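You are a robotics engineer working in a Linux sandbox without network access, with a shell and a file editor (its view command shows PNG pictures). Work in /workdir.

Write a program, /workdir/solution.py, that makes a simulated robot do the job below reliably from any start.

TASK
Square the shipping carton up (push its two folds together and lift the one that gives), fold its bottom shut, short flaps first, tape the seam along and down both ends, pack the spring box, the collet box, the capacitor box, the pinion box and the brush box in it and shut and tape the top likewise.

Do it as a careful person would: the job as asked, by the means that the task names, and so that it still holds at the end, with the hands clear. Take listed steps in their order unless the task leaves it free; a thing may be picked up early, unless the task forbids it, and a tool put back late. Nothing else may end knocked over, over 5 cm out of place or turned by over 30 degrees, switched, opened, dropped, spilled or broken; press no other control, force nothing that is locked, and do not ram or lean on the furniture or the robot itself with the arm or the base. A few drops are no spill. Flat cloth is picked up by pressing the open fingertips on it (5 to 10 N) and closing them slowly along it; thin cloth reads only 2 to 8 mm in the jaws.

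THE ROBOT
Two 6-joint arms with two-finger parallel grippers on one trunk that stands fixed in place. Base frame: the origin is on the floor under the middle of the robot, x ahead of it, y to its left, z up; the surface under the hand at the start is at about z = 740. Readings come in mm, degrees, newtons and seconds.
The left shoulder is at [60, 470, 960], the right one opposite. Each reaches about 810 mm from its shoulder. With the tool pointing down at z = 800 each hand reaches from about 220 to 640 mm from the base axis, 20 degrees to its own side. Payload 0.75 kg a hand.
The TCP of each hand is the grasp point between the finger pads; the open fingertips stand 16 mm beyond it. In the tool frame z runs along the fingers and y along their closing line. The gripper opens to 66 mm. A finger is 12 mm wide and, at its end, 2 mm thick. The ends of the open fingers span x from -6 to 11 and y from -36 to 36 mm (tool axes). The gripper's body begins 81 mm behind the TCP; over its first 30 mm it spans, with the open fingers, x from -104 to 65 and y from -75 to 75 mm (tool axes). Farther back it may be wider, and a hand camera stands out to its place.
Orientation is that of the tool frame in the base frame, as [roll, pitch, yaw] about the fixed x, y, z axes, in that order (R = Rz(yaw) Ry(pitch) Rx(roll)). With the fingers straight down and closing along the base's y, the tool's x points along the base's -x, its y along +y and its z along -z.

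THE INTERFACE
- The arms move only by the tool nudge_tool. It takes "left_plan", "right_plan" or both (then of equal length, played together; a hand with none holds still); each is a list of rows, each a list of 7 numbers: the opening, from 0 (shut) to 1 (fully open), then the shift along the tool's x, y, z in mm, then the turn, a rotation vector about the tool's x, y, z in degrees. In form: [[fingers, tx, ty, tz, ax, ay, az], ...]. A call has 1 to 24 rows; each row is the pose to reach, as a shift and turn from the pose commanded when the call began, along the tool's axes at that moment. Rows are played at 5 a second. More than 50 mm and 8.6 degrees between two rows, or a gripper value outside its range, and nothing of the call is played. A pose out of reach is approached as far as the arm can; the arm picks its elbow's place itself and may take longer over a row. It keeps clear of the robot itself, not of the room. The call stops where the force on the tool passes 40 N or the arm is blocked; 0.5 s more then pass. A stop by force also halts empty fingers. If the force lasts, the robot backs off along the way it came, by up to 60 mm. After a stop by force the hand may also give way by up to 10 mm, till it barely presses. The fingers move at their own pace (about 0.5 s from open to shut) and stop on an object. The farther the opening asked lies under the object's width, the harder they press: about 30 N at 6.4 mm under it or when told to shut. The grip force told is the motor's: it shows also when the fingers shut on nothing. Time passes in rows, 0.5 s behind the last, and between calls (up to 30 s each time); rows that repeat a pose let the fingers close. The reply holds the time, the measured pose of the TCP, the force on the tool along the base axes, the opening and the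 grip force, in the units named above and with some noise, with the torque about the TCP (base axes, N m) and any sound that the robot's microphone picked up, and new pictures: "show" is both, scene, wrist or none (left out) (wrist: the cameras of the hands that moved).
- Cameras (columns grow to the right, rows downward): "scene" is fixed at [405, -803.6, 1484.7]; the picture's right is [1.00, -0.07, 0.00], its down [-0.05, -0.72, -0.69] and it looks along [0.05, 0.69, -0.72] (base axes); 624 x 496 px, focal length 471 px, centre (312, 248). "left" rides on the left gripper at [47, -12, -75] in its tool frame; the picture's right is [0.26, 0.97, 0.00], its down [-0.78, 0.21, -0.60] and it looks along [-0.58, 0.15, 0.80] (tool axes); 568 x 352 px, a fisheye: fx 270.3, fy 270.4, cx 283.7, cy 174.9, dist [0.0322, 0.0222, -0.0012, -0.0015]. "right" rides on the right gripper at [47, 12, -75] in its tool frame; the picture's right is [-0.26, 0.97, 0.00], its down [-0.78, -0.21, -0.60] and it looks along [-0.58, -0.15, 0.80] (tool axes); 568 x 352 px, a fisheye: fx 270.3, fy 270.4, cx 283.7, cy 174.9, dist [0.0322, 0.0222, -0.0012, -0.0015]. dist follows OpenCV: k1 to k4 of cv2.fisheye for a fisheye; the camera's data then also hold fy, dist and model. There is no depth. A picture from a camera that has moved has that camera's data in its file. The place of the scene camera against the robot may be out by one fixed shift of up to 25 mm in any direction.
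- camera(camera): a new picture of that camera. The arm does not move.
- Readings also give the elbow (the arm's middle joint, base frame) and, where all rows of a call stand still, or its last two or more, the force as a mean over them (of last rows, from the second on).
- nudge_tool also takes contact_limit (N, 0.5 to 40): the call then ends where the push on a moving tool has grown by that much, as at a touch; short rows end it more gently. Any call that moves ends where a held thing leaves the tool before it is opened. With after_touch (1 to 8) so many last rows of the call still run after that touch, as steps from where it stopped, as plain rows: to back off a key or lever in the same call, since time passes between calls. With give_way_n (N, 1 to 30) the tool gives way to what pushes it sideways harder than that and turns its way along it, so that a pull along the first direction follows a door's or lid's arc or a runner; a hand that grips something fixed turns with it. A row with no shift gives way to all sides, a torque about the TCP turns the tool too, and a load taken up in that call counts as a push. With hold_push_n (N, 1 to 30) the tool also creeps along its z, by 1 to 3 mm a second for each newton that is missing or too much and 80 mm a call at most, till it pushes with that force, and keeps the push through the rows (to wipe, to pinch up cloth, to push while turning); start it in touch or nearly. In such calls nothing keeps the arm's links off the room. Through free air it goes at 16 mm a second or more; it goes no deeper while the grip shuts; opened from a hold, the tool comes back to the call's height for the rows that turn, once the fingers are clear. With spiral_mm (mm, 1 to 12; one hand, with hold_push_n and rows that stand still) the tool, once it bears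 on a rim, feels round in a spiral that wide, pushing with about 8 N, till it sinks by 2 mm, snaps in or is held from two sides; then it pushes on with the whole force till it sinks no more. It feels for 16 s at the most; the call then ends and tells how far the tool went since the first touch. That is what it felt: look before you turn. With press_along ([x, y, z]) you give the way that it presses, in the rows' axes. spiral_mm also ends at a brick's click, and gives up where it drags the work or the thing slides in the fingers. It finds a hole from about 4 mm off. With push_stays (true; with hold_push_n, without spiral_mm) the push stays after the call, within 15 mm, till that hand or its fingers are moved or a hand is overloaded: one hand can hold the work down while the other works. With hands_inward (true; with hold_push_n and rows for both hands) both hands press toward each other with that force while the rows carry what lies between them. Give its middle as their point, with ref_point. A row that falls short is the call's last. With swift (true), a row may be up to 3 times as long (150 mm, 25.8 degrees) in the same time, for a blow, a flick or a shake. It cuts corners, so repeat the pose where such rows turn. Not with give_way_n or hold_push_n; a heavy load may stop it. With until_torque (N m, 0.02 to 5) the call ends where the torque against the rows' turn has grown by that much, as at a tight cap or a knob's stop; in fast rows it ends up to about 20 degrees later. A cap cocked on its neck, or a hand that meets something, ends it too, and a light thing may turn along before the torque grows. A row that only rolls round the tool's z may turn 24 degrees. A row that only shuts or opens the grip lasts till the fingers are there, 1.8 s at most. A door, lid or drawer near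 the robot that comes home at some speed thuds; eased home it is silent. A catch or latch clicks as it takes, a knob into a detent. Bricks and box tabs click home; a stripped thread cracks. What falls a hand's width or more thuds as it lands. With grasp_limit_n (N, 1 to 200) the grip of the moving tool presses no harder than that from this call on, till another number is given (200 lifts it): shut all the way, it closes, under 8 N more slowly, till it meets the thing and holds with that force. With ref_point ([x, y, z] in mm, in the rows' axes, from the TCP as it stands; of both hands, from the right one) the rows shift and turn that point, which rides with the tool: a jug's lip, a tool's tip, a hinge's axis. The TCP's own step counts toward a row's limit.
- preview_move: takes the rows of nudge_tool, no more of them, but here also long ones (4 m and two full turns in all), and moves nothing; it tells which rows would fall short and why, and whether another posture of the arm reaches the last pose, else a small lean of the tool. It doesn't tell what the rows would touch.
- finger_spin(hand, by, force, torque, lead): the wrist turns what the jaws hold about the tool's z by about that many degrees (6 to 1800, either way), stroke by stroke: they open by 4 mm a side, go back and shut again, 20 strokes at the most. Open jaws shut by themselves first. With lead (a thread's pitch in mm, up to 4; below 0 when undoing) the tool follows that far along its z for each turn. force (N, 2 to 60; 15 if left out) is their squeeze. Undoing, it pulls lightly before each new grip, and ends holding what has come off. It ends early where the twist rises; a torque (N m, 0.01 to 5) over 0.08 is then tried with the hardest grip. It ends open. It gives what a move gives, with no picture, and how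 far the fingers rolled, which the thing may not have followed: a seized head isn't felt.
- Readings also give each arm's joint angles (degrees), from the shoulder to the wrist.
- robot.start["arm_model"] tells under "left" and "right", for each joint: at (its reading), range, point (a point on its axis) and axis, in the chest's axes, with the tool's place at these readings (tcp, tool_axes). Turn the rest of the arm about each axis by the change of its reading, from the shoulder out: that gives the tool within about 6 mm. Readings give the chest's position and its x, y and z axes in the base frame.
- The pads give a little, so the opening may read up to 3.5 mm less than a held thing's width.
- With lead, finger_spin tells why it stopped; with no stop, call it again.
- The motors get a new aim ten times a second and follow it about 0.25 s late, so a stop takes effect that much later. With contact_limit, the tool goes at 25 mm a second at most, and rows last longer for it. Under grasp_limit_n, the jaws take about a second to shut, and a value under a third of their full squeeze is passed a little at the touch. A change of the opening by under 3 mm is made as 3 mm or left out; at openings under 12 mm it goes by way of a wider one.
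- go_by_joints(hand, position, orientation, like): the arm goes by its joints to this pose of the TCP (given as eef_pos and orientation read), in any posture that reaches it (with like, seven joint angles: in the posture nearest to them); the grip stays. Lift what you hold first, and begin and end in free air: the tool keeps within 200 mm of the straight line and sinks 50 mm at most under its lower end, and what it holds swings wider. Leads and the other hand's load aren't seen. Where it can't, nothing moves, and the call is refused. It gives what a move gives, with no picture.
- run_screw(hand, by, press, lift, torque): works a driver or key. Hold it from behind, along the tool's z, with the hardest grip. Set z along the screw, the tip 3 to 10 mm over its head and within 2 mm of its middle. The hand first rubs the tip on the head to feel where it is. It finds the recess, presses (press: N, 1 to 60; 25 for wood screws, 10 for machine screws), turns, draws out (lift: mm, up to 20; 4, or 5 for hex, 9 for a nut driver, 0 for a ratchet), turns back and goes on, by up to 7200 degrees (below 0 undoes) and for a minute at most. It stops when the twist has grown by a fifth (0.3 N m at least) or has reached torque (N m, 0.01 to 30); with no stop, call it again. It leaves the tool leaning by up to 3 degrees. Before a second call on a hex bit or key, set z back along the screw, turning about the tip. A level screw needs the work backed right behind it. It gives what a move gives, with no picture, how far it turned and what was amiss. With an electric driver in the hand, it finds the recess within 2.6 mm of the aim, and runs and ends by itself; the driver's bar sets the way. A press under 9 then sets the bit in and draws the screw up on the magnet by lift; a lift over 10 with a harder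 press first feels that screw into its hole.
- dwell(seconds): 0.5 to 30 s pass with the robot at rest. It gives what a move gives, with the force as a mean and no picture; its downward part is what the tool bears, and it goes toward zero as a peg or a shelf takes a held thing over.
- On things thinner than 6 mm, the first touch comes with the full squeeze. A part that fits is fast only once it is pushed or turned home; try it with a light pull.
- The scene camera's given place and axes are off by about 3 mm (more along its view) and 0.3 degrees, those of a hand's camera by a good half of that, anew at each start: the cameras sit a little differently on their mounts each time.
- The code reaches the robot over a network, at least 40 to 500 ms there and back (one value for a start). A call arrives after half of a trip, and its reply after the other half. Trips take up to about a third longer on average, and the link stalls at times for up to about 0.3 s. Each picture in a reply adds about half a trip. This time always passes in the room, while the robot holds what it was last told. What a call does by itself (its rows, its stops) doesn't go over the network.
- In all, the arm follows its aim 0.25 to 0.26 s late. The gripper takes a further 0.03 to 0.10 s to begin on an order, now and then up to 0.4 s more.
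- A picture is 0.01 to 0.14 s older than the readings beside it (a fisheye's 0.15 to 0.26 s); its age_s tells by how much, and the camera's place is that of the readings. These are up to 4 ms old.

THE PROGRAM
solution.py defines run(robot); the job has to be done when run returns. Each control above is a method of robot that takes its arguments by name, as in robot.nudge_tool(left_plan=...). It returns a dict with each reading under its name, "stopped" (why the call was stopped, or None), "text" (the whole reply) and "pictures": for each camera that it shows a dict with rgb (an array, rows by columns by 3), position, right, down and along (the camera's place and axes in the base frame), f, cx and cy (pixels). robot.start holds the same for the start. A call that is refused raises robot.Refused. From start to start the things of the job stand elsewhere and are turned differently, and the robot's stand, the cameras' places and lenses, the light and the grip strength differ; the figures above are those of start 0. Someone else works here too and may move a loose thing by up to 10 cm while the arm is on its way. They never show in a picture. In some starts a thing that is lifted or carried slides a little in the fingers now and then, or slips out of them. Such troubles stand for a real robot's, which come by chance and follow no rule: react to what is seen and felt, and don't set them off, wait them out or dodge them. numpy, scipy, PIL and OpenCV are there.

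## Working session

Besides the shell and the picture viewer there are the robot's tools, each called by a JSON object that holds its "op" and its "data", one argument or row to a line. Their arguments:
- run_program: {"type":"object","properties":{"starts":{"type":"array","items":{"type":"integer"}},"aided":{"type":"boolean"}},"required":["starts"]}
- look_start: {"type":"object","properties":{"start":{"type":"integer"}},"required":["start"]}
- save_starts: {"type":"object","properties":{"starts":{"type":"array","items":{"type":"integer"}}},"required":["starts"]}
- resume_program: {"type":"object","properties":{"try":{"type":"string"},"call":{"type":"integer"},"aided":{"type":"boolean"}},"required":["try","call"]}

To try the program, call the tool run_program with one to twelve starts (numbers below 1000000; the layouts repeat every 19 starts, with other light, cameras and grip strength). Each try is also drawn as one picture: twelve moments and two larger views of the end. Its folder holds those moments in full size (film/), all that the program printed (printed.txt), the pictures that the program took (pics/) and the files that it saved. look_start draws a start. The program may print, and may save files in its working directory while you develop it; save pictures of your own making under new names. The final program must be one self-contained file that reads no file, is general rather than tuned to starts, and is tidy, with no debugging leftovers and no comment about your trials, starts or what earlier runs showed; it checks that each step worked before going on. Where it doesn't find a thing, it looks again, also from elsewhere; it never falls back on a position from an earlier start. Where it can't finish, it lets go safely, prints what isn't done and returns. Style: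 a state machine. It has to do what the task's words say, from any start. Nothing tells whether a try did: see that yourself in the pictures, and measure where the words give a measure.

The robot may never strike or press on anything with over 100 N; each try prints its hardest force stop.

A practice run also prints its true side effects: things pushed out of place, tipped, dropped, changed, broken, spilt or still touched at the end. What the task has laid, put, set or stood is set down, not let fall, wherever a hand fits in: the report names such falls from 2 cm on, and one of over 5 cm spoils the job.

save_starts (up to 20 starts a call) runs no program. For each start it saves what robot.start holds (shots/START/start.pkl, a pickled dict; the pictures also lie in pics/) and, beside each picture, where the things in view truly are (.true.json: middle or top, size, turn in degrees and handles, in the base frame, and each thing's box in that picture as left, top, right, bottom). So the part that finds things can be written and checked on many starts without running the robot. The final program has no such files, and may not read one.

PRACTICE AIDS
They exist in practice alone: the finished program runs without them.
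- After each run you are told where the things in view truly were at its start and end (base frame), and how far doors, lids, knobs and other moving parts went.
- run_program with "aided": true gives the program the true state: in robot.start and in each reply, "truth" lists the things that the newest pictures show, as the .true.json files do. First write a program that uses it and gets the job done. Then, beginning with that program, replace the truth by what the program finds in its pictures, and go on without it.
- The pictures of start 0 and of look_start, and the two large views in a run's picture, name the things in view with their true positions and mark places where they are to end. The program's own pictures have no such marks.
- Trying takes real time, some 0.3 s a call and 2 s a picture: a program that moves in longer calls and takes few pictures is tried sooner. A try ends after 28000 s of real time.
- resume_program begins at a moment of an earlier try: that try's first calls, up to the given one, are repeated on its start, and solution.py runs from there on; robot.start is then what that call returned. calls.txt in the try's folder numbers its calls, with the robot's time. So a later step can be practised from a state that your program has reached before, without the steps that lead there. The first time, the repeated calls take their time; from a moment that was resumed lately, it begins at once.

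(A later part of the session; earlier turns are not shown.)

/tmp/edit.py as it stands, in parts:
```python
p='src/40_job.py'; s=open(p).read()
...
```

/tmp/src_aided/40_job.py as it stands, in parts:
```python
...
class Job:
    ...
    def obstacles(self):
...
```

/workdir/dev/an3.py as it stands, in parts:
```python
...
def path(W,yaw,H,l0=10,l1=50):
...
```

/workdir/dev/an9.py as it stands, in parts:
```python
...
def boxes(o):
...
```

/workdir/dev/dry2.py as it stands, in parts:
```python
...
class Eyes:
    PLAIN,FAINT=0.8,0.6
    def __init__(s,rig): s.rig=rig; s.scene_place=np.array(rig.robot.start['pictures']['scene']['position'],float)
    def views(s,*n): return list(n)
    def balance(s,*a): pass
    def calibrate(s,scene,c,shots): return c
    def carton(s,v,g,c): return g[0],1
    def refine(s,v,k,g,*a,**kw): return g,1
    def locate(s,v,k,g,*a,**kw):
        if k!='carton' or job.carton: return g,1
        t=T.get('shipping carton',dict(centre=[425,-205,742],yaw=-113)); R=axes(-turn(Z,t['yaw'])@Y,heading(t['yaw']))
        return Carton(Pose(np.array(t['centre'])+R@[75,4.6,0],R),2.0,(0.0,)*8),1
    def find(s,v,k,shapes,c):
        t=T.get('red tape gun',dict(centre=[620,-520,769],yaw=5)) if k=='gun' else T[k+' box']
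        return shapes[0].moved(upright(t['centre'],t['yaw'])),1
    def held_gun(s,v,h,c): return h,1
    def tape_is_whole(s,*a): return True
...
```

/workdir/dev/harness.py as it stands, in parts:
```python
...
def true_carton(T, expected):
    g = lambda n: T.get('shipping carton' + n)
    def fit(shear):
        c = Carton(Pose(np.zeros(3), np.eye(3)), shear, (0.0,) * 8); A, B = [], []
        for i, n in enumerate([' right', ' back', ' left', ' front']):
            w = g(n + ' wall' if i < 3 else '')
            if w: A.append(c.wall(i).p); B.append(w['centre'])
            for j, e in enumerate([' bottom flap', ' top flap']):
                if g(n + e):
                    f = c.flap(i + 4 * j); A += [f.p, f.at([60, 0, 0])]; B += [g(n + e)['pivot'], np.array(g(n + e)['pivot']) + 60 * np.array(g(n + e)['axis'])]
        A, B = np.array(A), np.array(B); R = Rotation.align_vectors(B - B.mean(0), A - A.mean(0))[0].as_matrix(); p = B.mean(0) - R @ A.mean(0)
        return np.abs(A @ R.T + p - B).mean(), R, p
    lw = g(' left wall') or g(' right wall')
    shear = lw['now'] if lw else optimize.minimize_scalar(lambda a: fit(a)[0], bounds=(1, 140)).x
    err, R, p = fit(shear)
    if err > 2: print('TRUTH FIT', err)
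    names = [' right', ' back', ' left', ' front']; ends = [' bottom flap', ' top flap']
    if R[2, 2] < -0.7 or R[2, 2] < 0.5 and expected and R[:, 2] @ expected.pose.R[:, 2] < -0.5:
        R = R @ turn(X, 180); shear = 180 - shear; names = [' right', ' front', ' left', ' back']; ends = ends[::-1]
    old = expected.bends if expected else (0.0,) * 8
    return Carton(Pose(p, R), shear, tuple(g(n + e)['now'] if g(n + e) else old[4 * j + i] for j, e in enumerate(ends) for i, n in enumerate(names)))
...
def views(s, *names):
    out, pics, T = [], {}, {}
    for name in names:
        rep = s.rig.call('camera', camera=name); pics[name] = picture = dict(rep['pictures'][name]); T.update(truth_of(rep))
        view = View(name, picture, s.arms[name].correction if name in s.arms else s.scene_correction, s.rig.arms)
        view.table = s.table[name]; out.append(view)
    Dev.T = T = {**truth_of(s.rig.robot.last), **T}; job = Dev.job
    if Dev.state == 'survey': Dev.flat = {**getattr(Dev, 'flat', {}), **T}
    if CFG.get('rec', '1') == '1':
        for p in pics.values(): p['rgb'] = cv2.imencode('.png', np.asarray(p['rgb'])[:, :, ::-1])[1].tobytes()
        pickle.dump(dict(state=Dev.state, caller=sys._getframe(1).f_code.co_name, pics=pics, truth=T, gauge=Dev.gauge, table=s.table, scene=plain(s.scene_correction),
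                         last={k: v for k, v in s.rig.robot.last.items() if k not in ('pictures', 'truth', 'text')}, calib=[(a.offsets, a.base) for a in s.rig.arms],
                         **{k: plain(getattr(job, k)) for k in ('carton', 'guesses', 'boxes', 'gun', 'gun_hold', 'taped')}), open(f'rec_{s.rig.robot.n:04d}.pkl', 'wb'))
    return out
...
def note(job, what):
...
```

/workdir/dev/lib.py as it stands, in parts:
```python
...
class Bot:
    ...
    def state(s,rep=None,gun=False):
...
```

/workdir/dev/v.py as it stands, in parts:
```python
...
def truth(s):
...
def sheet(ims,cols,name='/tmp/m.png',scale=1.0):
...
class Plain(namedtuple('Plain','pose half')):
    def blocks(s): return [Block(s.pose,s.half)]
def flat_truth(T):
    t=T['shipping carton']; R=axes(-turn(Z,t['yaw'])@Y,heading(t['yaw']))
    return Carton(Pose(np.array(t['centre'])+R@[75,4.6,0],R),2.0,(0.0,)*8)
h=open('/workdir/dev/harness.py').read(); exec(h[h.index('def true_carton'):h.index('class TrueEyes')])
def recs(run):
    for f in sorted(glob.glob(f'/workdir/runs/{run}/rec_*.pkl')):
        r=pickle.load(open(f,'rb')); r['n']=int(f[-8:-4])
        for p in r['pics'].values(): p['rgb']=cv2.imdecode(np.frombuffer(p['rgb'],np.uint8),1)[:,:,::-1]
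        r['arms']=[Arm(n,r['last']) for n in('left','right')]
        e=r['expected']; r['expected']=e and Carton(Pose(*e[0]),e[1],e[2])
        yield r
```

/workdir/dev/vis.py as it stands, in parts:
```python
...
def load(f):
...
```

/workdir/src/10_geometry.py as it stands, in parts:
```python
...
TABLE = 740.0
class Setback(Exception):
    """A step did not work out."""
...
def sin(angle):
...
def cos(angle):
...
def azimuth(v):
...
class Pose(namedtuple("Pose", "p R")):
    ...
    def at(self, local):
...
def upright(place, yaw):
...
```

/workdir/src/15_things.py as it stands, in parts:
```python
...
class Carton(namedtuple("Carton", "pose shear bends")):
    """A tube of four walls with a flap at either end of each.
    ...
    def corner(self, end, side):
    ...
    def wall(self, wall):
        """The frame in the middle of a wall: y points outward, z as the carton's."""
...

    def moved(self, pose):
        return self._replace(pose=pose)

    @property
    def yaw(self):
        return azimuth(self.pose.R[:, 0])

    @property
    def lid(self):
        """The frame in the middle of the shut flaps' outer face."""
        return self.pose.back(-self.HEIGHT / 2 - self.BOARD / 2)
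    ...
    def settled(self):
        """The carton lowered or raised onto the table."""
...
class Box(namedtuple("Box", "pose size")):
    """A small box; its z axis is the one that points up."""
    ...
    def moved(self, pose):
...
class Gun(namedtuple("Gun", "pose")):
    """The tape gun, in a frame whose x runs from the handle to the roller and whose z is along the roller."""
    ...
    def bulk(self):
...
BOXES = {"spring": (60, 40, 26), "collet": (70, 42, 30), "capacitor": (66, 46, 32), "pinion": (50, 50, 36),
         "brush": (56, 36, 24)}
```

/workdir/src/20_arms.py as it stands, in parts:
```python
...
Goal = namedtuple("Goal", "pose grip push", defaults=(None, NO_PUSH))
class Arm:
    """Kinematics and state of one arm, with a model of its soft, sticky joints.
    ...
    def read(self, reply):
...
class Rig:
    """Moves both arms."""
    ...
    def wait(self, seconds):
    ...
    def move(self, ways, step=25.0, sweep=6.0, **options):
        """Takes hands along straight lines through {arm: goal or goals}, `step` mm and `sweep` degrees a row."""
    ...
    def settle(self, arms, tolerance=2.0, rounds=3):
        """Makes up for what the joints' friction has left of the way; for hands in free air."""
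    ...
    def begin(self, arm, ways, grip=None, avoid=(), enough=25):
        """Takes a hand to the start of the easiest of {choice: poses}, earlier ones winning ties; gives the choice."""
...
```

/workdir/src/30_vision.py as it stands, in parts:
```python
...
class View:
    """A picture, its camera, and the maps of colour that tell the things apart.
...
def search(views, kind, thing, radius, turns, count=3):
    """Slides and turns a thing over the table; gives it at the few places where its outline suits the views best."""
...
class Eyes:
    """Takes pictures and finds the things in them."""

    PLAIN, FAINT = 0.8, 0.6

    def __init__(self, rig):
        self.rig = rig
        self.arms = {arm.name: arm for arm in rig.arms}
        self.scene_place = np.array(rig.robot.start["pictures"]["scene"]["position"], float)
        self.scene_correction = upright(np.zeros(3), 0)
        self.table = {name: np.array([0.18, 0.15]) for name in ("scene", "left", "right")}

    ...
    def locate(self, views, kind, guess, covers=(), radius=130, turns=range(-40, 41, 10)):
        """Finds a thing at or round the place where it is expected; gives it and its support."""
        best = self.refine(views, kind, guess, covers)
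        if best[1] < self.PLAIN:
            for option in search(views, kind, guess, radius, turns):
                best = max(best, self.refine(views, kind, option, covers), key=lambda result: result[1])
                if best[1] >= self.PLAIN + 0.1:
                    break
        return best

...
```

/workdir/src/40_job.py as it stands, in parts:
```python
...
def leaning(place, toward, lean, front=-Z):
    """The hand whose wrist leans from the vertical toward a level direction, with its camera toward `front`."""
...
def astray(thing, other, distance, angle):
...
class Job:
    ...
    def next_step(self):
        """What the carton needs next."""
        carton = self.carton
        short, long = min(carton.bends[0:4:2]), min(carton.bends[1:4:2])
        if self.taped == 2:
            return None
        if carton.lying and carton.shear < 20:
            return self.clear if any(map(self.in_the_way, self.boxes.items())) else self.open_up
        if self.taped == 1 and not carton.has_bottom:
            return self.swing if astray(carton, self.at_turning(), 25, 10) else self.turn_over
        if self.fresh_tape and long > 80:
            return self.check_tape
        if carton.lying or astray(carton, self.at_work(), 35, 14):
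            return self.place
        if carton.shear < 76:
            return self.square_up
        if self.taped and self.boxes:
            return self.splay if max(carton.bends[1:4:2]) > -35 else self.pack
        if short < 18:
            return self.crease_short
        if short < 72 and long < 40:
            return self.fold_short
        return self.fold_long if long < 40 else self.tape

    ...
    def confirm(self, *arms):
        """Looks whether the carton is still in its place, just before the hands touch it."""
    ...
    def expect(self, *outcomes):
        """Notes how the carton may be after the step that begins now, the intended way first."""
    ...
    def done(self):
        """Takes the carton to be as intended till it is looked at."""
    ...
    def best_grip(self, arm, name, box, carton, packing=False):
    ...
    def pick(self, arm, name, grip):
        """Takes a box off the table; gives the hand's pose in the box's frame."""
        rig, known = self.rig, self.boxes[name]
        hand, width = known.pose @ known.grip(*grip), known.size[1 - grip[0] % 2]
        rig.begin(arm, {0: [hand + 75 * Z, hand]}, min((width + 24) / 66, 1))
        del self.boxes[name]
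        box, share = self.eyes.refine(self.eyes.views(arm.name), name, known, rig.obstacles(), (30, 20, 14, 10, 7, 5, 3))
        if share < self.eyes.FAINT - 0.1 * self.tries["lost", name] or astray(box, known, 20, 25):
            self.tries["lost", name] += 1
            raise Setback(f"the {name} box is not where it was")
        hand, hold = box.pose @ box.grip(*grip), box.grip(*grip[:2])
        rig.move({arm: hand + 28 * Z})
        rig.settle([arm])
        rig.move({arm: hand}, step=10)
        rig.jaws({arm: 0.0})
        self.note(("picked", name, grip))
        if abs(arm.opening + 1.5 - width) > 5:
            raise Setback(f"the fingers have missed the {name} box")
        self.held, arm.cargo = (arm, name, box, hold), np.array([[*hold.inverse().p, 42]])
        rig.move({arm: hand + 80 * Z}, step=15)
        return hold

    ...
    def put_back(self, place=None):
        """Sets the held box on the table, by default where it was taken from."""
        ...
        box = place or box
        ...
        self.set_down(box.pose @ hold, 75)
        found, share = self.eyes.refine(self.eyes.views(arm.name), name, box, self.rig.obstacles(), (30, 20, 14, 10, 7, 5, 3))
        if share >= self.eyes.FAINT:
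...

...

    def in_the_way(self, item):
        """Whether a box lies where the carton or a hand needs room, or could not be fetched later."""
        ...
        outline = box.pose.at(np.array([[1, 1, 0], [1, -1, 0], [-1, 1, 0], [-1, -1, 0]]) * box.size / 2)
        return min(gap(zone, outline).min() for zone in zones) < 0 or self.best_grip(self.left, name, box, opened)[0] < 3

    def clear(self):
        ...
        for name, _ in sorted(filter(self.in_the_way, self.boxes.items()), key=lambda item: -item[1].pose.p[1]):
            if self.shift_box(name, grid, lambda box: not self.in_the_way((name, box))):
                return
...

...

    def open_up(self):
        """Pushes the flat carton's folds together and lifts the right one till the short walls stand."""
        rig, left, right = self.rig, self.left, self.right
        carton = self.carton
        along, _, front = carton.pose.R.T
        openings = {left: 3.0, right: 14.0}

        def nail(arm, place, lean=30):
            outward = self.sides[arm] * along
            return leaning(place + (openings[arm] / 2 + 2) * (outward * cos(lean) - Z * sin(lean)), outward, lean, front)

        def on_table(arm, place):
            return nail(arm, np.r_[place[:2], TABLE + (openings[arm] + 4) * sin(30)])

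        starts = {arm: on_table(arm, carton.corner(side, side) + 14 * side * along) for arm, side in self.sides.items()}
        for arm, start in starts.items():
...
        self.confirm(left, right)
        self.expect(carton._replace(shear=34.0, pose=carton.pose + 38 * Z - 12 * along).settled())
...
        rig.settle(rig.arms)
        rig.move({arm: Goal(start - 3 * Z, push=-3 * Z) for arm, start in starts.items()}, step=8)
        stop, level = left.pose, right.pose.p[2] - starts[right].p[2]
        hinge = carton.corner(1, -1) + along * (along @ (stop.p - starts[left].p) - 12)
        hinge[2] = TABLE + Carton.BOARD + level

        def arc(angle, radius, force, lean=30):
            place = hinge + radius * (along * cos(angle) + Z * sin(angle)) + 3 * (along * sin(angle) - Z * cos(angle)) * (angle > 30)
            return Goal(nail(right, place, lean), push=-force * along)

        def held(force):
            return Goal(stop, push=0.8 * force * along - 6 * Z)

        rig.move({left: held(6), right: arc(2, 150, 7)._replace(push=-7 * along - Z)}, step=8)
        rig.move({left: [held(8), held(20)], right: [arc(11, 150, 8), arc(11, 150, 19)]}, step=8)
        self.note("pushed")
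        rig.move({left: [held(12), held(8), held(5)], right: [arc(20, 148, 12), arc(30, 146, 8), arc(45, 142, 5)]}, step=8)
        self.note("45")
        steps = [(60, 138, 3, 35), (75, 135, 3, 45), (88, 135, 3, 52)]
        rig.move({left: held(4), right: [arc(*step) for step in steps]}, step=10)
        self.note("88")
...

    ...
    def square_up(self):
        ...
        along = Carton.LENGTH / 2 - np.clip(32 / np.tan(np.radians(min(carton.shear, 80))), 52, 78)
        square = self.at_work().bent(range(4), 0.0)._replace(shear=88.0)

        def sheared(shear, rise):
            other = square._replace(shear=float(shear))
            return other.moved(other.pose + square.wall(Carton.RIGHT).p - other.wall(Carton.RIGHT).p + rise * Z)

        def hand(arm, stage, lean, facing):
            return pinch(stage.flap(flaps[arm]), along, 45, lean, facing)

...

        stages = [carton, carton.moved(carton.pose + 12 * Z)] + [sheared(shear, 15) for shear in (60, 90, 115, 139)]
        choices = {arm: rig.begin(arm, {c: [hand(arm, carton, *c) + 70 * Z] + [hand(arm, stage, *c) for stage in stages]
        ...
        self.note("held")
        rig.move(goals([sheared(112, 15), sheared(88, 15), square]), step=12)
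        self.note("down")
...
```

View /workdir/runs/086_start18/film.png

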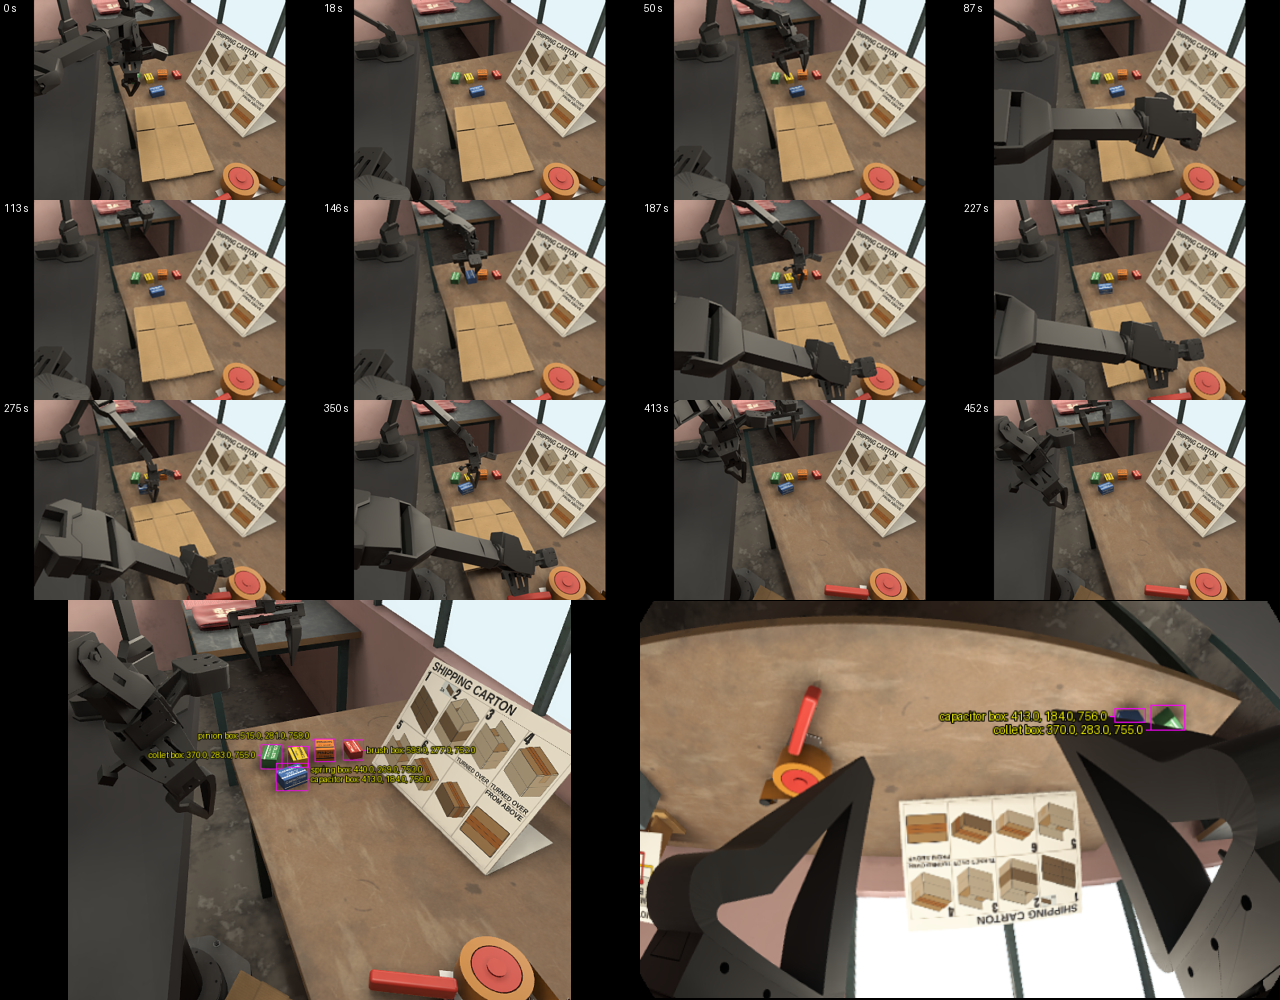

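```bash
cd /workdir; cat > dev/ed.py <<'E'
"""helpers for scripted edits"""
class F:
    def __init__(s,name):
        import glob; s.p=glob.glob(f'/workdir/src/{name}*.py')[0] if name[0].isdigit() else name; s.t=open(s.p).read()
    def sub(s,*pairs):
        for a,b in zip(pairs[::2],pairs[1::2]):
            assert s.t.count(a)==1,(a,s.t.count(a))
            s.t=s.t.replace(a,b)
        open(s.p,'w').write(s.t); return s
    def method(s,name,new):
        import re
        m=re.search(r'^( *)def '+name+r'\(',s.t,re.M); ind=len(m.group(1))
        e=re.search(r'\n\n+(?= {0,%d}\S)'%ind,s.t[m.start():])
        end=m.start()+e.start()+1 if e else len(s.t)
        s.t=s.t[:m.start()]+new.lstrip('\n')+s.t[end:]
        open(s.p,'w').write(s.t); return s
E
python - <<'E'
import sys; sys.path.insert(0,'/workdir/dev')
from ed import F
F('40').method('open_up','''
    def open_up(self):
        """Pushes the flat carton's folds together and lifts the right one till the short walls stand."""
        rig, left, right, carton = self.rig, self.left, self.right, self.carton
        along, _, front = carton.pose.R.T
        openings, raised = {left: 3.0, right: 14.0}, max(carton.shear, 2)

        def nail(arm, place, lean=30):
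            """The hand whose inner fingertip is at a place."""
            outward = self.sides[arm] * along
            return leaning(place + (openings[arm] / 2 + 2) * (outward * cos(lean) - Z * sin(lean)), outward, lean, front)

        def span():
            return along @ (right.pose.p - left.pose.p) - (openings[left] + openings[right] + 8) / 2 * cos(30)

        def squeeze(poses, force):
            return {arm: Goal(pose, push=-force * self.sides[arm] * along - (6 if arm is left else 3 * (raised < 4)) * Z)
                    for arm, pose in poses.items()}

        folds = {arm: carton.corner(side, side) for arm, side in self.sides.items()}
        width = along @ (folds[right] - folds[left])
        folds[left][2] = TABLE + (openings[left] + 4) * sin(30)
        starts = {arm: nail(arm, folds[arm] + 12 * side * along) for arm, side in self.sides.items()}
        for arm, start in starts.items():
            rig.begin(arm, {0: [start + 70 * Z, start]}, openings[arm] / 66)
        self.confirm(left, right)
        self.expect(*[carton.sheared(shear).settled() for shear in (25, 45)])
        rig.move({arm: start + 20 * Z for arm, start in starts.items()})
        rig.settle(rig.arms)
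        rig.move(squeeze({arm: start - 2 * Z for arm, start in starts.items()}, 0), step=8)
        self.note(("down", round(span() - width)))
        touches = {arm: arm.pose - 12 * side * along for arm, side in self.sides.items()}
        for force in (6, 9):
            rig.move(squeeze(touches, force), step=6)
            touches = {arm: arm.pose for arm in rig.arms}
            self.note(("touch", round(span() - width)))
        if abs(span() - width) > 15:
            raise Setback("the fingertips do not bear on both folds")
        fold = touches[right].p - nail(right, np.zeros(3)).p
        hinge = fold - Carton.WIDTH * (along * cos(raised) + Z * sin(raised))

        def arc(angle, radius, force, lean=30):
            place = hinge + radius * (along * cos(angle) + Z * sin(angle)) + 3 * (along * sin(angle) - Z * cos(angle)) * (angle > 30)
            return Goal(nail(right, place, lean), push=-force * along)

        def held(force):
            return Goal(touches[left], push=0.8 * force * along - 6 * Z)

        if raised < 8:
            rig.move({left: [held(12), held(20)], right: [arc(11, 150, 12), arc(11, 150, 19)]}, step=6)
            self.note(("pushed", round(span() - width)))
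            if width - span() > 35:
                raise Setback("a fingertip has slipped off its fold")
        rig.move({left: [held(12), held(8), held(5)], right: [arc(20, 148, 12), arc(30, 146, 8), arc(45, 142, 5)]}, step=8)
        self.note("45")
        rig.move({left: held(4), right: [arc(*step) for step in ((60, 138, 3, 35), (75, 133, 3, 45), (93, 128, 3, 54))]}, step=10)
        self.note("88")
        rig.wait(8)
        rig.move({left: held(1), right: [arc(75, 133, 0, 45), arc(55, 140, 0, 40), arc(35, 150, 0, 40)]}, step=12)
        rig.move({left: touches[left] + 90 * Z - 25 * along, right: [arc(28, 190, 0, 40), arc(45, 235, 0, 35)]}, step=20)
        self.done()
''').sub('if carton.lying and carton.shear < 20:','if carton.lying and carton.shear < 14:',
'''    def in_the_way(self, item):''','''    def in_the_way(self, item, margin=0):''',
'for zone in zones) < 0 or self.best_grip(self.left, name, box, opened)[0] < 3','for zone in zones) < margin or self.best_grip(self.left, name, box, opened)[0] < 1 + margin / 3',
'not self.in_the_way((name, box))','not self.in_the_way((name, box), 15)',
'''self.eyes.refine(self.eyes.views(arm.name), name, known, rig.obstacles(), (30, 20, 14, 10, 7, 5, 3))''','self.eyes.locate(self.eyes.views(arm.name), name, known, rig.obstacles(), 42)',
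'''self.eyes.refine(self.eyes.views(arm.name), name, box, self.rig.obstacles(), (30, 20, 14, 10, 7, 5, 3))''','self.eyes.locate(self.eyes.views(arm.name), name, box, self.rig.obstacles(), 42)',
'astray(box, known, 20, 25)','astray(box, known, 30, 25)',
'''        def sheared(shear, rise):
            other = square._replace(shear=float(shear))
            return other.moved(other.pose + square.wall(Carton.RIGHT).p - other.wall(Carton.RIGHT).p + rise * Z)

''','',
'[sheared(shear, 15) for shear in (60, 90, 115, 139)]','[lifted.sheared(shear) for shear in (60, 90, 115, 139)]',
'[sheared(112, 15), sheared(88, 15), square]','[lifted.sheared(112), lifted, square]',
'._replace(shear=88.0)\n','._replace(shear=88.0)\n        lifted = square.moved(square.pose + 15 * Z)\n')
F('15').sub('''    def moved(self, pose):
        return self._replace(pose=pose)

    @property
    def yaw''','''    def moved(self, pose):
        return self._replace(pose=pose)

    def sheared(self, shear):
        """The carton at another shear, with its right wall where it is."""
        other = self._replace(shear=float(shear))
        return other.moved(other.pose + self.wall(self.RIGHT).p - other.wall(self.RIGHT).p)

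    @property
    def yaw''')
F('30').sub('''        if best[1] < self.PLAIN:
            for option in search(views, kind, guess, radius, turns):
                best = max(best, self.refine(views, kind, option, covers), key=lambda result: result[1])
                if best[1] >= self.PLAIN + 0.1:
                    break
''','''        for option in search(views, kind, guess, radius, turns) if best[1] < self.SURE else []:
            best = max(best, self.refine(views, kind, option, covers), key=lambda result: result[1])
            if best[1] >= self.SURE:
                break
''','PLAIN, FAINT = 0.8, 0.6','SURE, PLAIN, FAINT = 0.9, 0.8, 0.6','best[1] >= self.PLAIN + 0.1','best[1] >= self.SURE')
F('/workdir/dev/harness.py').sub("    lw = g(' left wall') or g(' right wall')\n","    if sum('carton' in n and 'inside' not in n for n in T) < 2: raise KeyError\n    lw = g(' left wall') or g(' right wall')\n")
F('/workdir/dev/dry2.py').sub('PLAIN,FAINT=0.8,0.6','SURE,PLAIN,FAINT=0.9,0.8,0.6')
E
STOP=place timeout 550 python dev/dry2.py 0,1,2,3,4,5,6,7,8,9,10,11,12,13,14,15,16,17,18 | grep -v "^survey\|^seek" | cut -c1-150
```

```text
start 0
clear         lz=-26 [('picked', 'capacitor', (0, 0, 0)), ('down', 'capacitor')] 0s
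clear         lz=-29 [('picked', 'spring', (2, 35, -12)), ('down', 'spring')] 0s
clear         lz=-30 [('picked', 'brush', (0, -24, 0)), ('down', 'brush')] 0s
open_up       llean=2 llim=0 rlean=5 rlim=1 [('down', 24), ('touch', 0)] 1s
start 1
clear         lz=-26 [('picked', 'capacitor', (0, 0, 0)), ('down', 'capacitor')] 0s
open_up        [('down', 24), ('touch', 0)] 0s
start 2
clear         lz=-26 [('picked', 'capacitor', (0, 0, 0)), ('down', 'capacitor')] 0s
clear         lz=-29 [('picked', 'spring', (0, -35, -12)), ('down', 'spring')] 0s
open_up        [('down', 24), ('touch', 0)] 0s
start 3
clear         lz=-24 [('picked', 'pinion', (0, 0, 0)), ('down', 'pinion')] 0s
clear         lz=-26 [('picked', 'capacitor', (0, -24, 0)), ('down', 'capacitor')] 0s
open_up        [('down', 24), ('touch', 0)] 0s
start 4
clear         lz=-27 [('picked', 'collet', (0, 0, 0)), ('down', 'collet')] 0s
clear         lz=-24 [('picked', 'pinion', (0, 0, 0)), ('down', 'pinion')] 0s
open_up       llean=8 llim=1 [('down', 24), ('touch', 0)] 1s
start 5
open_up       rlean=11 rlim=0 [('down', 24), ('touch', 0)] 0s
start 6
clear         lz=-30 [('picked', 'brush', (0, 0, 0)), ('down', 'brush')] 0s
open_up        [('down', 24), ('touch', 0)] 0s
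start 7
clear         lz=-26 [('picked', 'capacitor', (0, 12, 0)), ('down', 'capacitor')] 0s
clear         lz=-27 [('picked', 'collet', (0, 0, 0)), ('down', 'collet')] 0s
clear         llim=3 lz=-30 [('picked', 'brush', (3, -35, 12)), ('down', 'brush')] 0s
open_up: the left arm finds no way to do that there
open_up        [] 0s
open_up: the left arm finds no way to do that there
open_up        [] 0s
open_up: the left arm finds no way to do that there
open_up        [] 0s
open_up: the left arm finds no way to do that there
open_up        [] 0s
open_up: the left arm finds no way to do that there
Giving up at 'open_up': the bottom is not shut and taped; the spring box is not packed; the collet box is not packed; the capacitor box is not packed;
open_up        [] 0s
start 8
clear         lz=-26 [('picked', 'capacitor', (0, 0, 0)), ('down', 'capacitor')] 0s
open_up: the left arm finds no way to do that there
open_up        [] 0s
open_up: the left arm finds no way to do that there
open_up        [] 0s
open_up: the left arm finds no way to do that there
open_up        [] 0s
open_up: the left arm finds no way to do that there
open_up        [] 0s
open_up: the left arm finds no way to do that there
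Giving up at 'open_up': the bottom is not shut and taped; the spring box is not packed; the collet box is not packed; the capacitor box is not packed;
open_up        [] 0s
start 9
open_up: the left arm finds no way to do that there
open_up        [] 0s
open_up: the left arm finds no way to do that there
open_up        [] 0s
open_up: the left arm finds no way to do that there
open_up        [] 0s
open_up: the left arm finds no way to do that there
open_up        [] 0s
open_up: the left arm finds no way to do that there
Giving up at 'open_up': the bottom is not shut and taped; the spring box is not packed; the collet box is not packed; the capacitor box is not packed;
open_up        [] 0s
start 10
open_up        [('down', 24), ('touch', 0)] 0s
start 11
clear         lz=-27 [('picked', 'collet', (0, 0, 0)), ('down', 'collet')] 0s
open_up        [('down', 24), ('touch', 0)] 1s
start 12
clear         lz=-29 [('picked', 'spring', (0, 0, 0)), ('down', 'spring')] 0s
clear         llim=3 lz=-30 [('picked', 'brush', (2, 35, -12)), ('down', 'brush')] 0s
clear         lz=-24 [('picked', 'pinion', (0, -12, 0)), ('down', 'pinion')] 0s
open_up       llean=15 llim=0 lq5=15 lz=7 [('down', 24), ('touch', 0)] 0s
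start 13
clear         lz=-26 [('picked', 'capacitor', (0, 0, 0)), ('down', 'capacitor')] 0s
open_up        [('down', 24), ('touch', 0)] 1s
start 14
open_up: the left arm finds no way to do that there
open_up        [] 0s
open_up: the left arm finds no way to do that there
open_up        [] 0s
open_up: the left arm finds no way to do that there
open_up        [] 0s
open_up: the left arm finds no way to do that there
open_up        [] 0s
open_up: the left arm finds no way to do that there
Giving up at 'open_up': the bottom is not shut and taped; the spring box is not packed; the collet box is not packed; the capacitor box is not packed;
open_up        [] 0s
start 15
clear         lz=-30 [('picked', 'brush', (0, 0, 0)), ('down', 'brush')] 0s
open_up: the left arm finds no way to do that there
open_up        [] 0s
open_up: the left arm finds no way to do that there
open_up        [] 0s
open_up: the left arm finds no way to do that there
open_up        [] 0s
open_up: the left arm finds no way to do that there
open_up        [] 0s
open_up: the left arm finds no way to do that there
Giving up at 'open_up': the bottom is not shut and taped; the spring box is not packed; the collet box is not packed; the capacitor box is not packed;
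open_up        [] 0s
start 16
clear         lz=-26 [('picked', 'capacitor', (0, -24, 0)), ('down', 'capacitor')] 0s
clear         lz=-30 [('picked', 'brush', (0, 0, 0)), ('down', 'brush')] 0s
open_up       llim=3 [('down', 24), ('touch', 0)] 1s
start 17
clear         lz=-29 [('picked', 'spring', (0, 0, 0)), ('down', 'spring')] 0s
open_up       lq5=9 [('down', 24), ('touch', 0)] 0s
start 18
clear         lz=-26 [('picked', 'capacitor', (0, 0, 0)), ('down', 'capacitor')] 0s
open_up        [('down', 24), ('touch', 0)] 0s
```

```bash
cd /workdir; cat > /tmp/t7.py <<'E'
exec(open('/workdir/dev/v.py').read())
ims=[]
for s in range(19):
    T=truth(s); 
    if 'shipping carton' not in T: T['shipping carton']=dict(centre=[425,-205,742],yaw=-113)
    c=flat_truth(T); 
    im=np.full((450,600,3),255,np.uint8); P=lambda p:(int(300-(p[1]+150)*0.5),int(450-(p[0]-50)*0.5))
    def poly(pts,col,t=-1): 
        pts=np.array([P(p) for p in pts]); cv2.fillConvexPoly(im,cv2.convexHull(pts),col) if t<0 else cv2.polylines(im,[cv2.convexHull(pts)],True,col,t)
    cor=lambda b:b.pose.at(np.array(list(itertools.product((1,-1),repeat=3)))*b.half)
    for b in c.blocks(): poly(cor(b),(120,180,220)); poly(cor(b),(0,0,0),1)
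    for n,col in zip(BOXES,[(0,220,220),(0,160,0),(220,80,0),(0,130,255),(0,0,220)]):
        t=T[n+' box']; poly(cor(Box(upright(t['centre'],t['yaw']),np.array(BOXES[n])).blocks()[0]),col)
    class FR: start=pickle.load(open(f'/workdir/shots/{s}/start.pkl','rb'))
    rig=Rig(FR); E=Eyes(rig); V=[View(n,FR.start['pictures'][n],I,rig.arms) for n in('scene','right')]; E.balance(V[:1],())
    g,sh=E.find(V[:1],'gun',[Gun(upright([0,0,TABLE+29],0))],())
    if sh>0.6:
        for b in g.bulk(): poly(cor(b),(0,0,160),2)
    for sh_ in([60,470],[60,-470]): cv2.circle(im,P(sh_),6,(0,0,0),-1); cv2.circle(im,P(sh_),300,(200,200,200),1)
    cv2.drawMarker(im,P([445,-160]),(255,0,255)); cv2.putText(im,str(s),(10,30),0,1,(0,0,0),2); ims.append(im)
    print(s,c.pose.p[:2].round(),round(c.yaw),'folds',c.corner(-1,-1)[:2].round(),c.corner(1,1)[:2].round(),'gun',g.pose.p[:2].round(),round(azimuth(g.pose.R[:,0])),round(sh,2),[k for k in T if 'box' not in k and 'carton' not in k])
sheet(ims,5,scale=0.6)
E
python /tmp/t7.py
```

```text
Traceback (most recent call last):
  File "/tmp/t7.py", line 1, in <module>
    exec(open('/workdir/dev/v.py').read())
    ~~~~^^^^^^^^^^^^^^^^^^^^^^^^^^^^^^^^^^
  File "<string>", line 32, in <module>
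ValueError: substring not found
```

View /tmp/m.png

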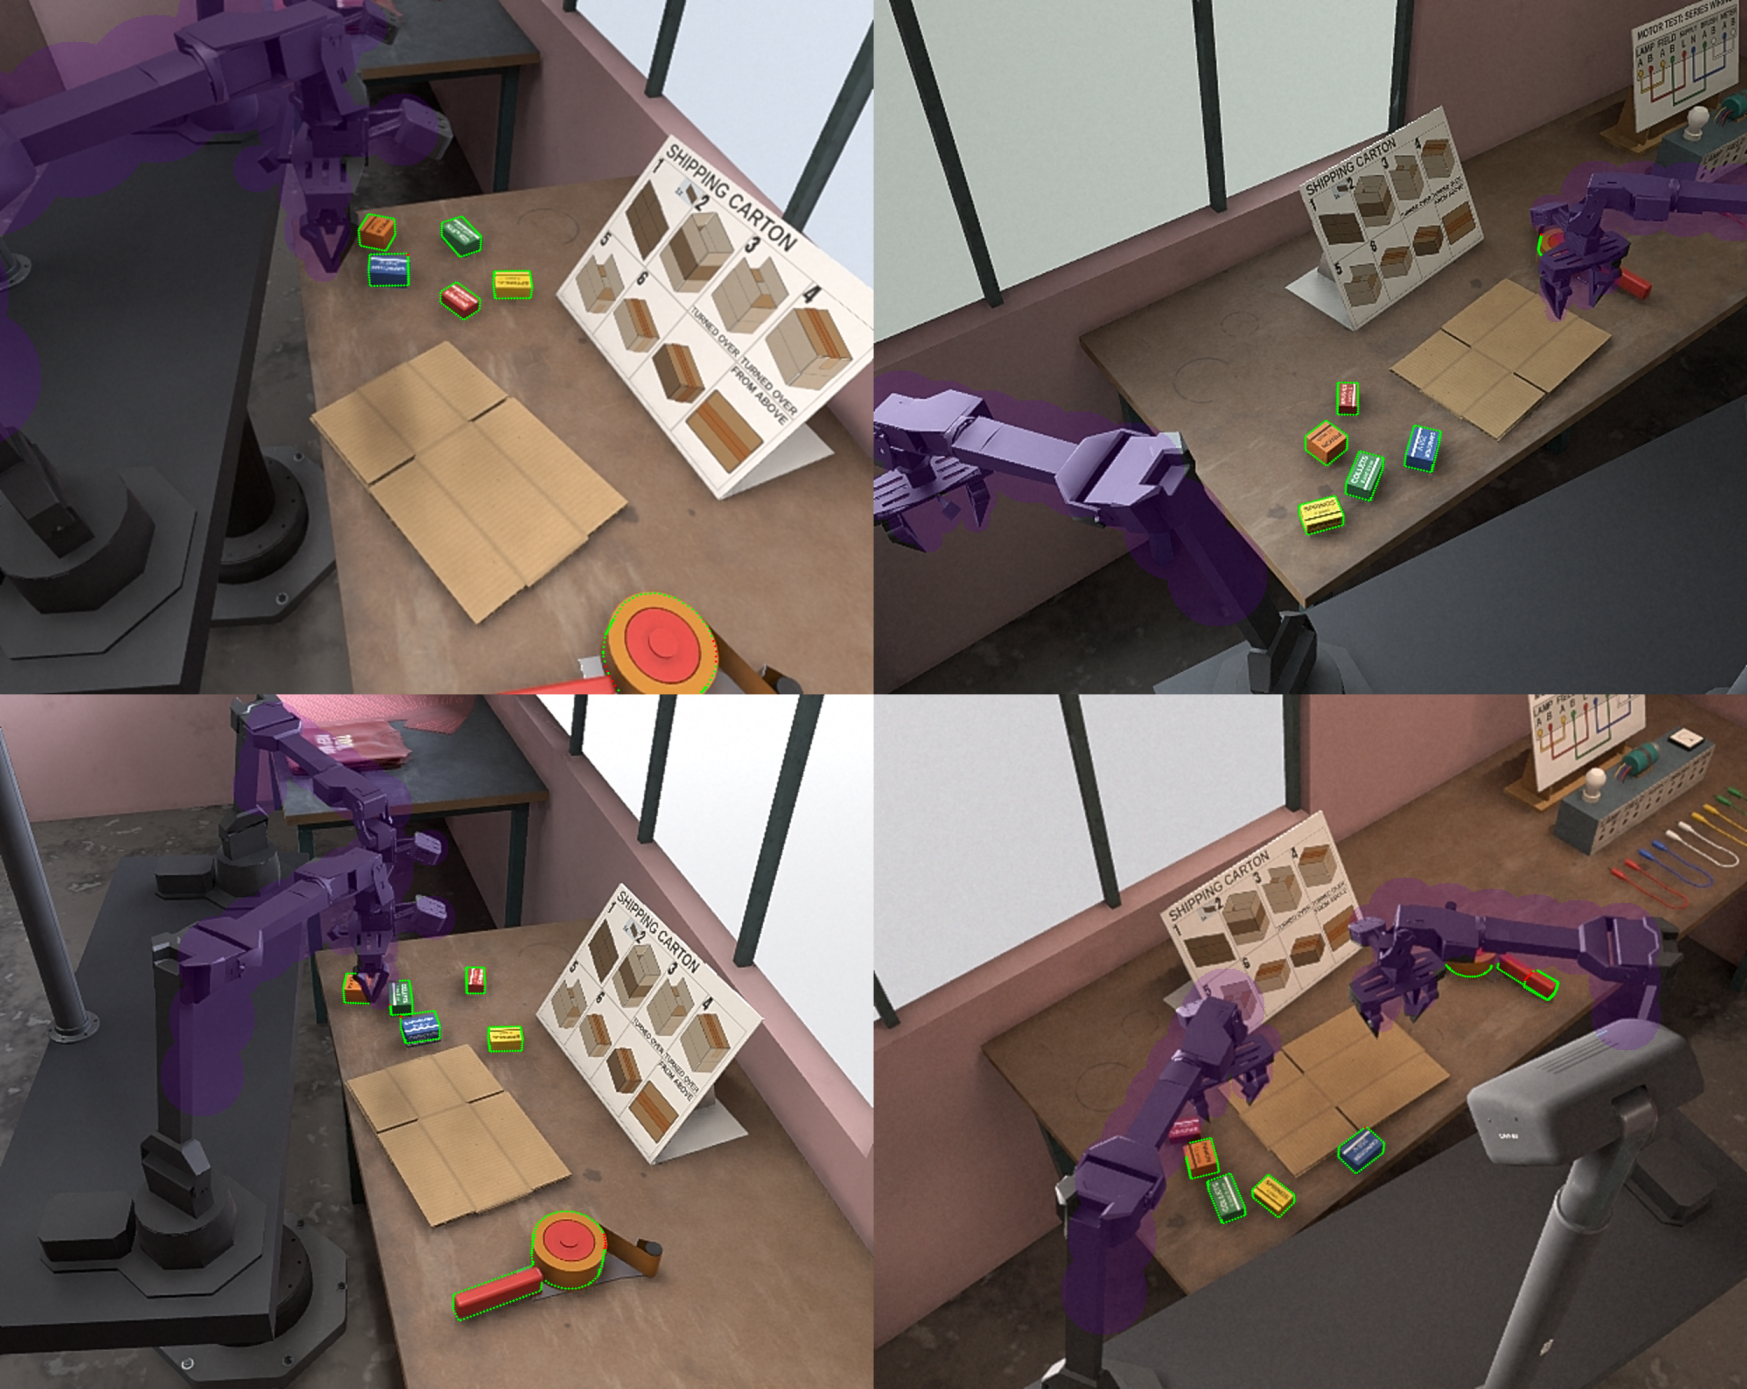

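```bash
cd /workdir; python - <<'E'
s=open('dev/v.py').read()
s=s.replace("h.index('class TrueEyes')","h.index('class Dev')")
s=s[:s.index('def recs(run)')]+'''def unplain(v):
    if isinstance(v,tuple) and v and isinstance(v[0],str): return globals()[v[0]](*[unplain(u) for u in v[1:]])
    if isinstance(v,dict): return {k:unplain(u) for k,u in v.items()}
    return [unplain(u) for u in v] if isinstance(v,list) else v
class Rec: pass
def load(f):
    r=Rec(); r.__dict__=pickle.load(open(f,'rb')); r.n=int(f[-8:-4]); r.name=f.split('/')[-2]+':%d'%r.n
    for k in('carton','guesses','boxes','gun','gun_hold','scene'): setattr(r,k,unplain(getattr(r,k)))
    r.arms=[Arm(n,r.last) for n in('left','right')]
    for a,c in zip(r.arms,r.calib): a.calibrate(*c)
    r.E=Eyes.__new__(Eyes); r.E.arms={a.name:a for a in r.arms}; r.views=[]
    for n,p in r.pics.items():
        p['rgb']=cv2.imdecode(np.frombuffer(p['rgb'],np.uint8),1)[:,:,::-1]
        v=View(n,p,r.scene if n=='scene' else r.E.arms[n].correction,r.arms); v.table=r.table[n]; v.rgb=p['rgb']; r.views.append(v)
    r.covers=[b.blocks()[0] for b in r.boxes.values()]+(r.gun.bulk() if r.gun and r.gun_hold is None else [])
    def true(e=None):
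        c=true_carton(r.truth,e or (r.guesses or [r.carton])[0]); return c.moved(c.pose+r.gauge)
    r.true=true
    return r
def recs(run,caller=None,state=None):
    for f in sorted(glob.glob(f'/workdir/runs/{run}*/rec_*.pkl')):
        d=pickle.load(open(f,'rb'))
        if (caller is None or d.get('caller') in caller.split(',')) and (state is None or d.get('state') in state.split(',')): yield load(f)
def rec(run,n): return load(glob.glob(f'/workdir/runs/{run}*/rec_{n:04d}.pkl')[0])
'''
open('dev/v.py','w').write(s)
E
python /tmp/t7.py
```

```text
0 [ 464. -316.] -56 folds [ 361. -163.] [ 567. -470.] gun [ 647. -615.] 69 0.82 []
1 [ 521. -223.] -73 folds [467. -46.] [ 575. -400.] gun [ 725. -571.] 89 0.83 []
2 [ 446. -193.] -68 folds [377. -21.] [ 515. -364.] gun [ 550. -492.] 19 0.92 []
3 [ 453. -171.] -85 folds [436.  14.] [ 469. -355.] gun [ 532. -595.] 13 0.94 []
4 [ 464. -268.] -95 folds [481. -83.] [ 448. -452.] gun [ 524. -581.] 147 0.76 []
5 [ 461. -177.] -48 folds [337. -39.] [ 585. -314.] gun [ 579. -447.] 162 0.41 []
6 [ 480. -131.] -81 folds [451.  52.] [ 509. -314.] gun [370. 246.] 116 0.74 []
7 [ 396. -274.] -113 folds [ 468. -104.] [ 323. -444.] gun [ 562. -599.] 10 0.83 []
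8 [ 396. -274.] -113 folds [ 468. -104.] [ 323. -444.] gun [ 575. -519.] 0 0.55 []
9 [ 396. -274.] -113 folds [ 468. -104.] [ 323. -444.] gun [ 534. -453.] 25 0.97 []
10 [ 476. -181.] -86 folds [463.   4.] [ 489. -365.] gun [533. 233.] -177 0.28 []
11 [ 480. -224.] -71 folds [420. -49.] [ 541. -399.] gun [ 643. -518.] 22 0.96 ['red tape gun']
12 [ 459. -342.] -82 folds [ 434. -159.] [ 485. -525.] gun [ 728. -695.] -20 0.72 ['red tape gun']
13 [ 480. -231.] -81 folds [451. -48.] [ 509. -414.] gun [ 554. -561.] 14 0.96 ['red tape gun']
14 [ 396. -274.] -113 folds [ 468. -104.] [ 323. -444.] gun [254. 134.] -52 0.29 []
15 [ 396. -274.] -113 folds [ 468. -104.] [ 323. -444.] gun [ 697. -555.] 47 0.85 []
16 [ 518. -258.] -73 folds [464. -81.] [ 572. -435.] gun [ 658. -535.] 2 0.94 []
17 [ 393. -170.] -66 folds [317.  -1.] [ 468. -338.] gun [ 565. -483.] -8 0.8 []
18 [ 463. -120.] -90 folds [463.  65.] [ 463. -305.] gun [ 638. -404.] 73 0.7 []
```

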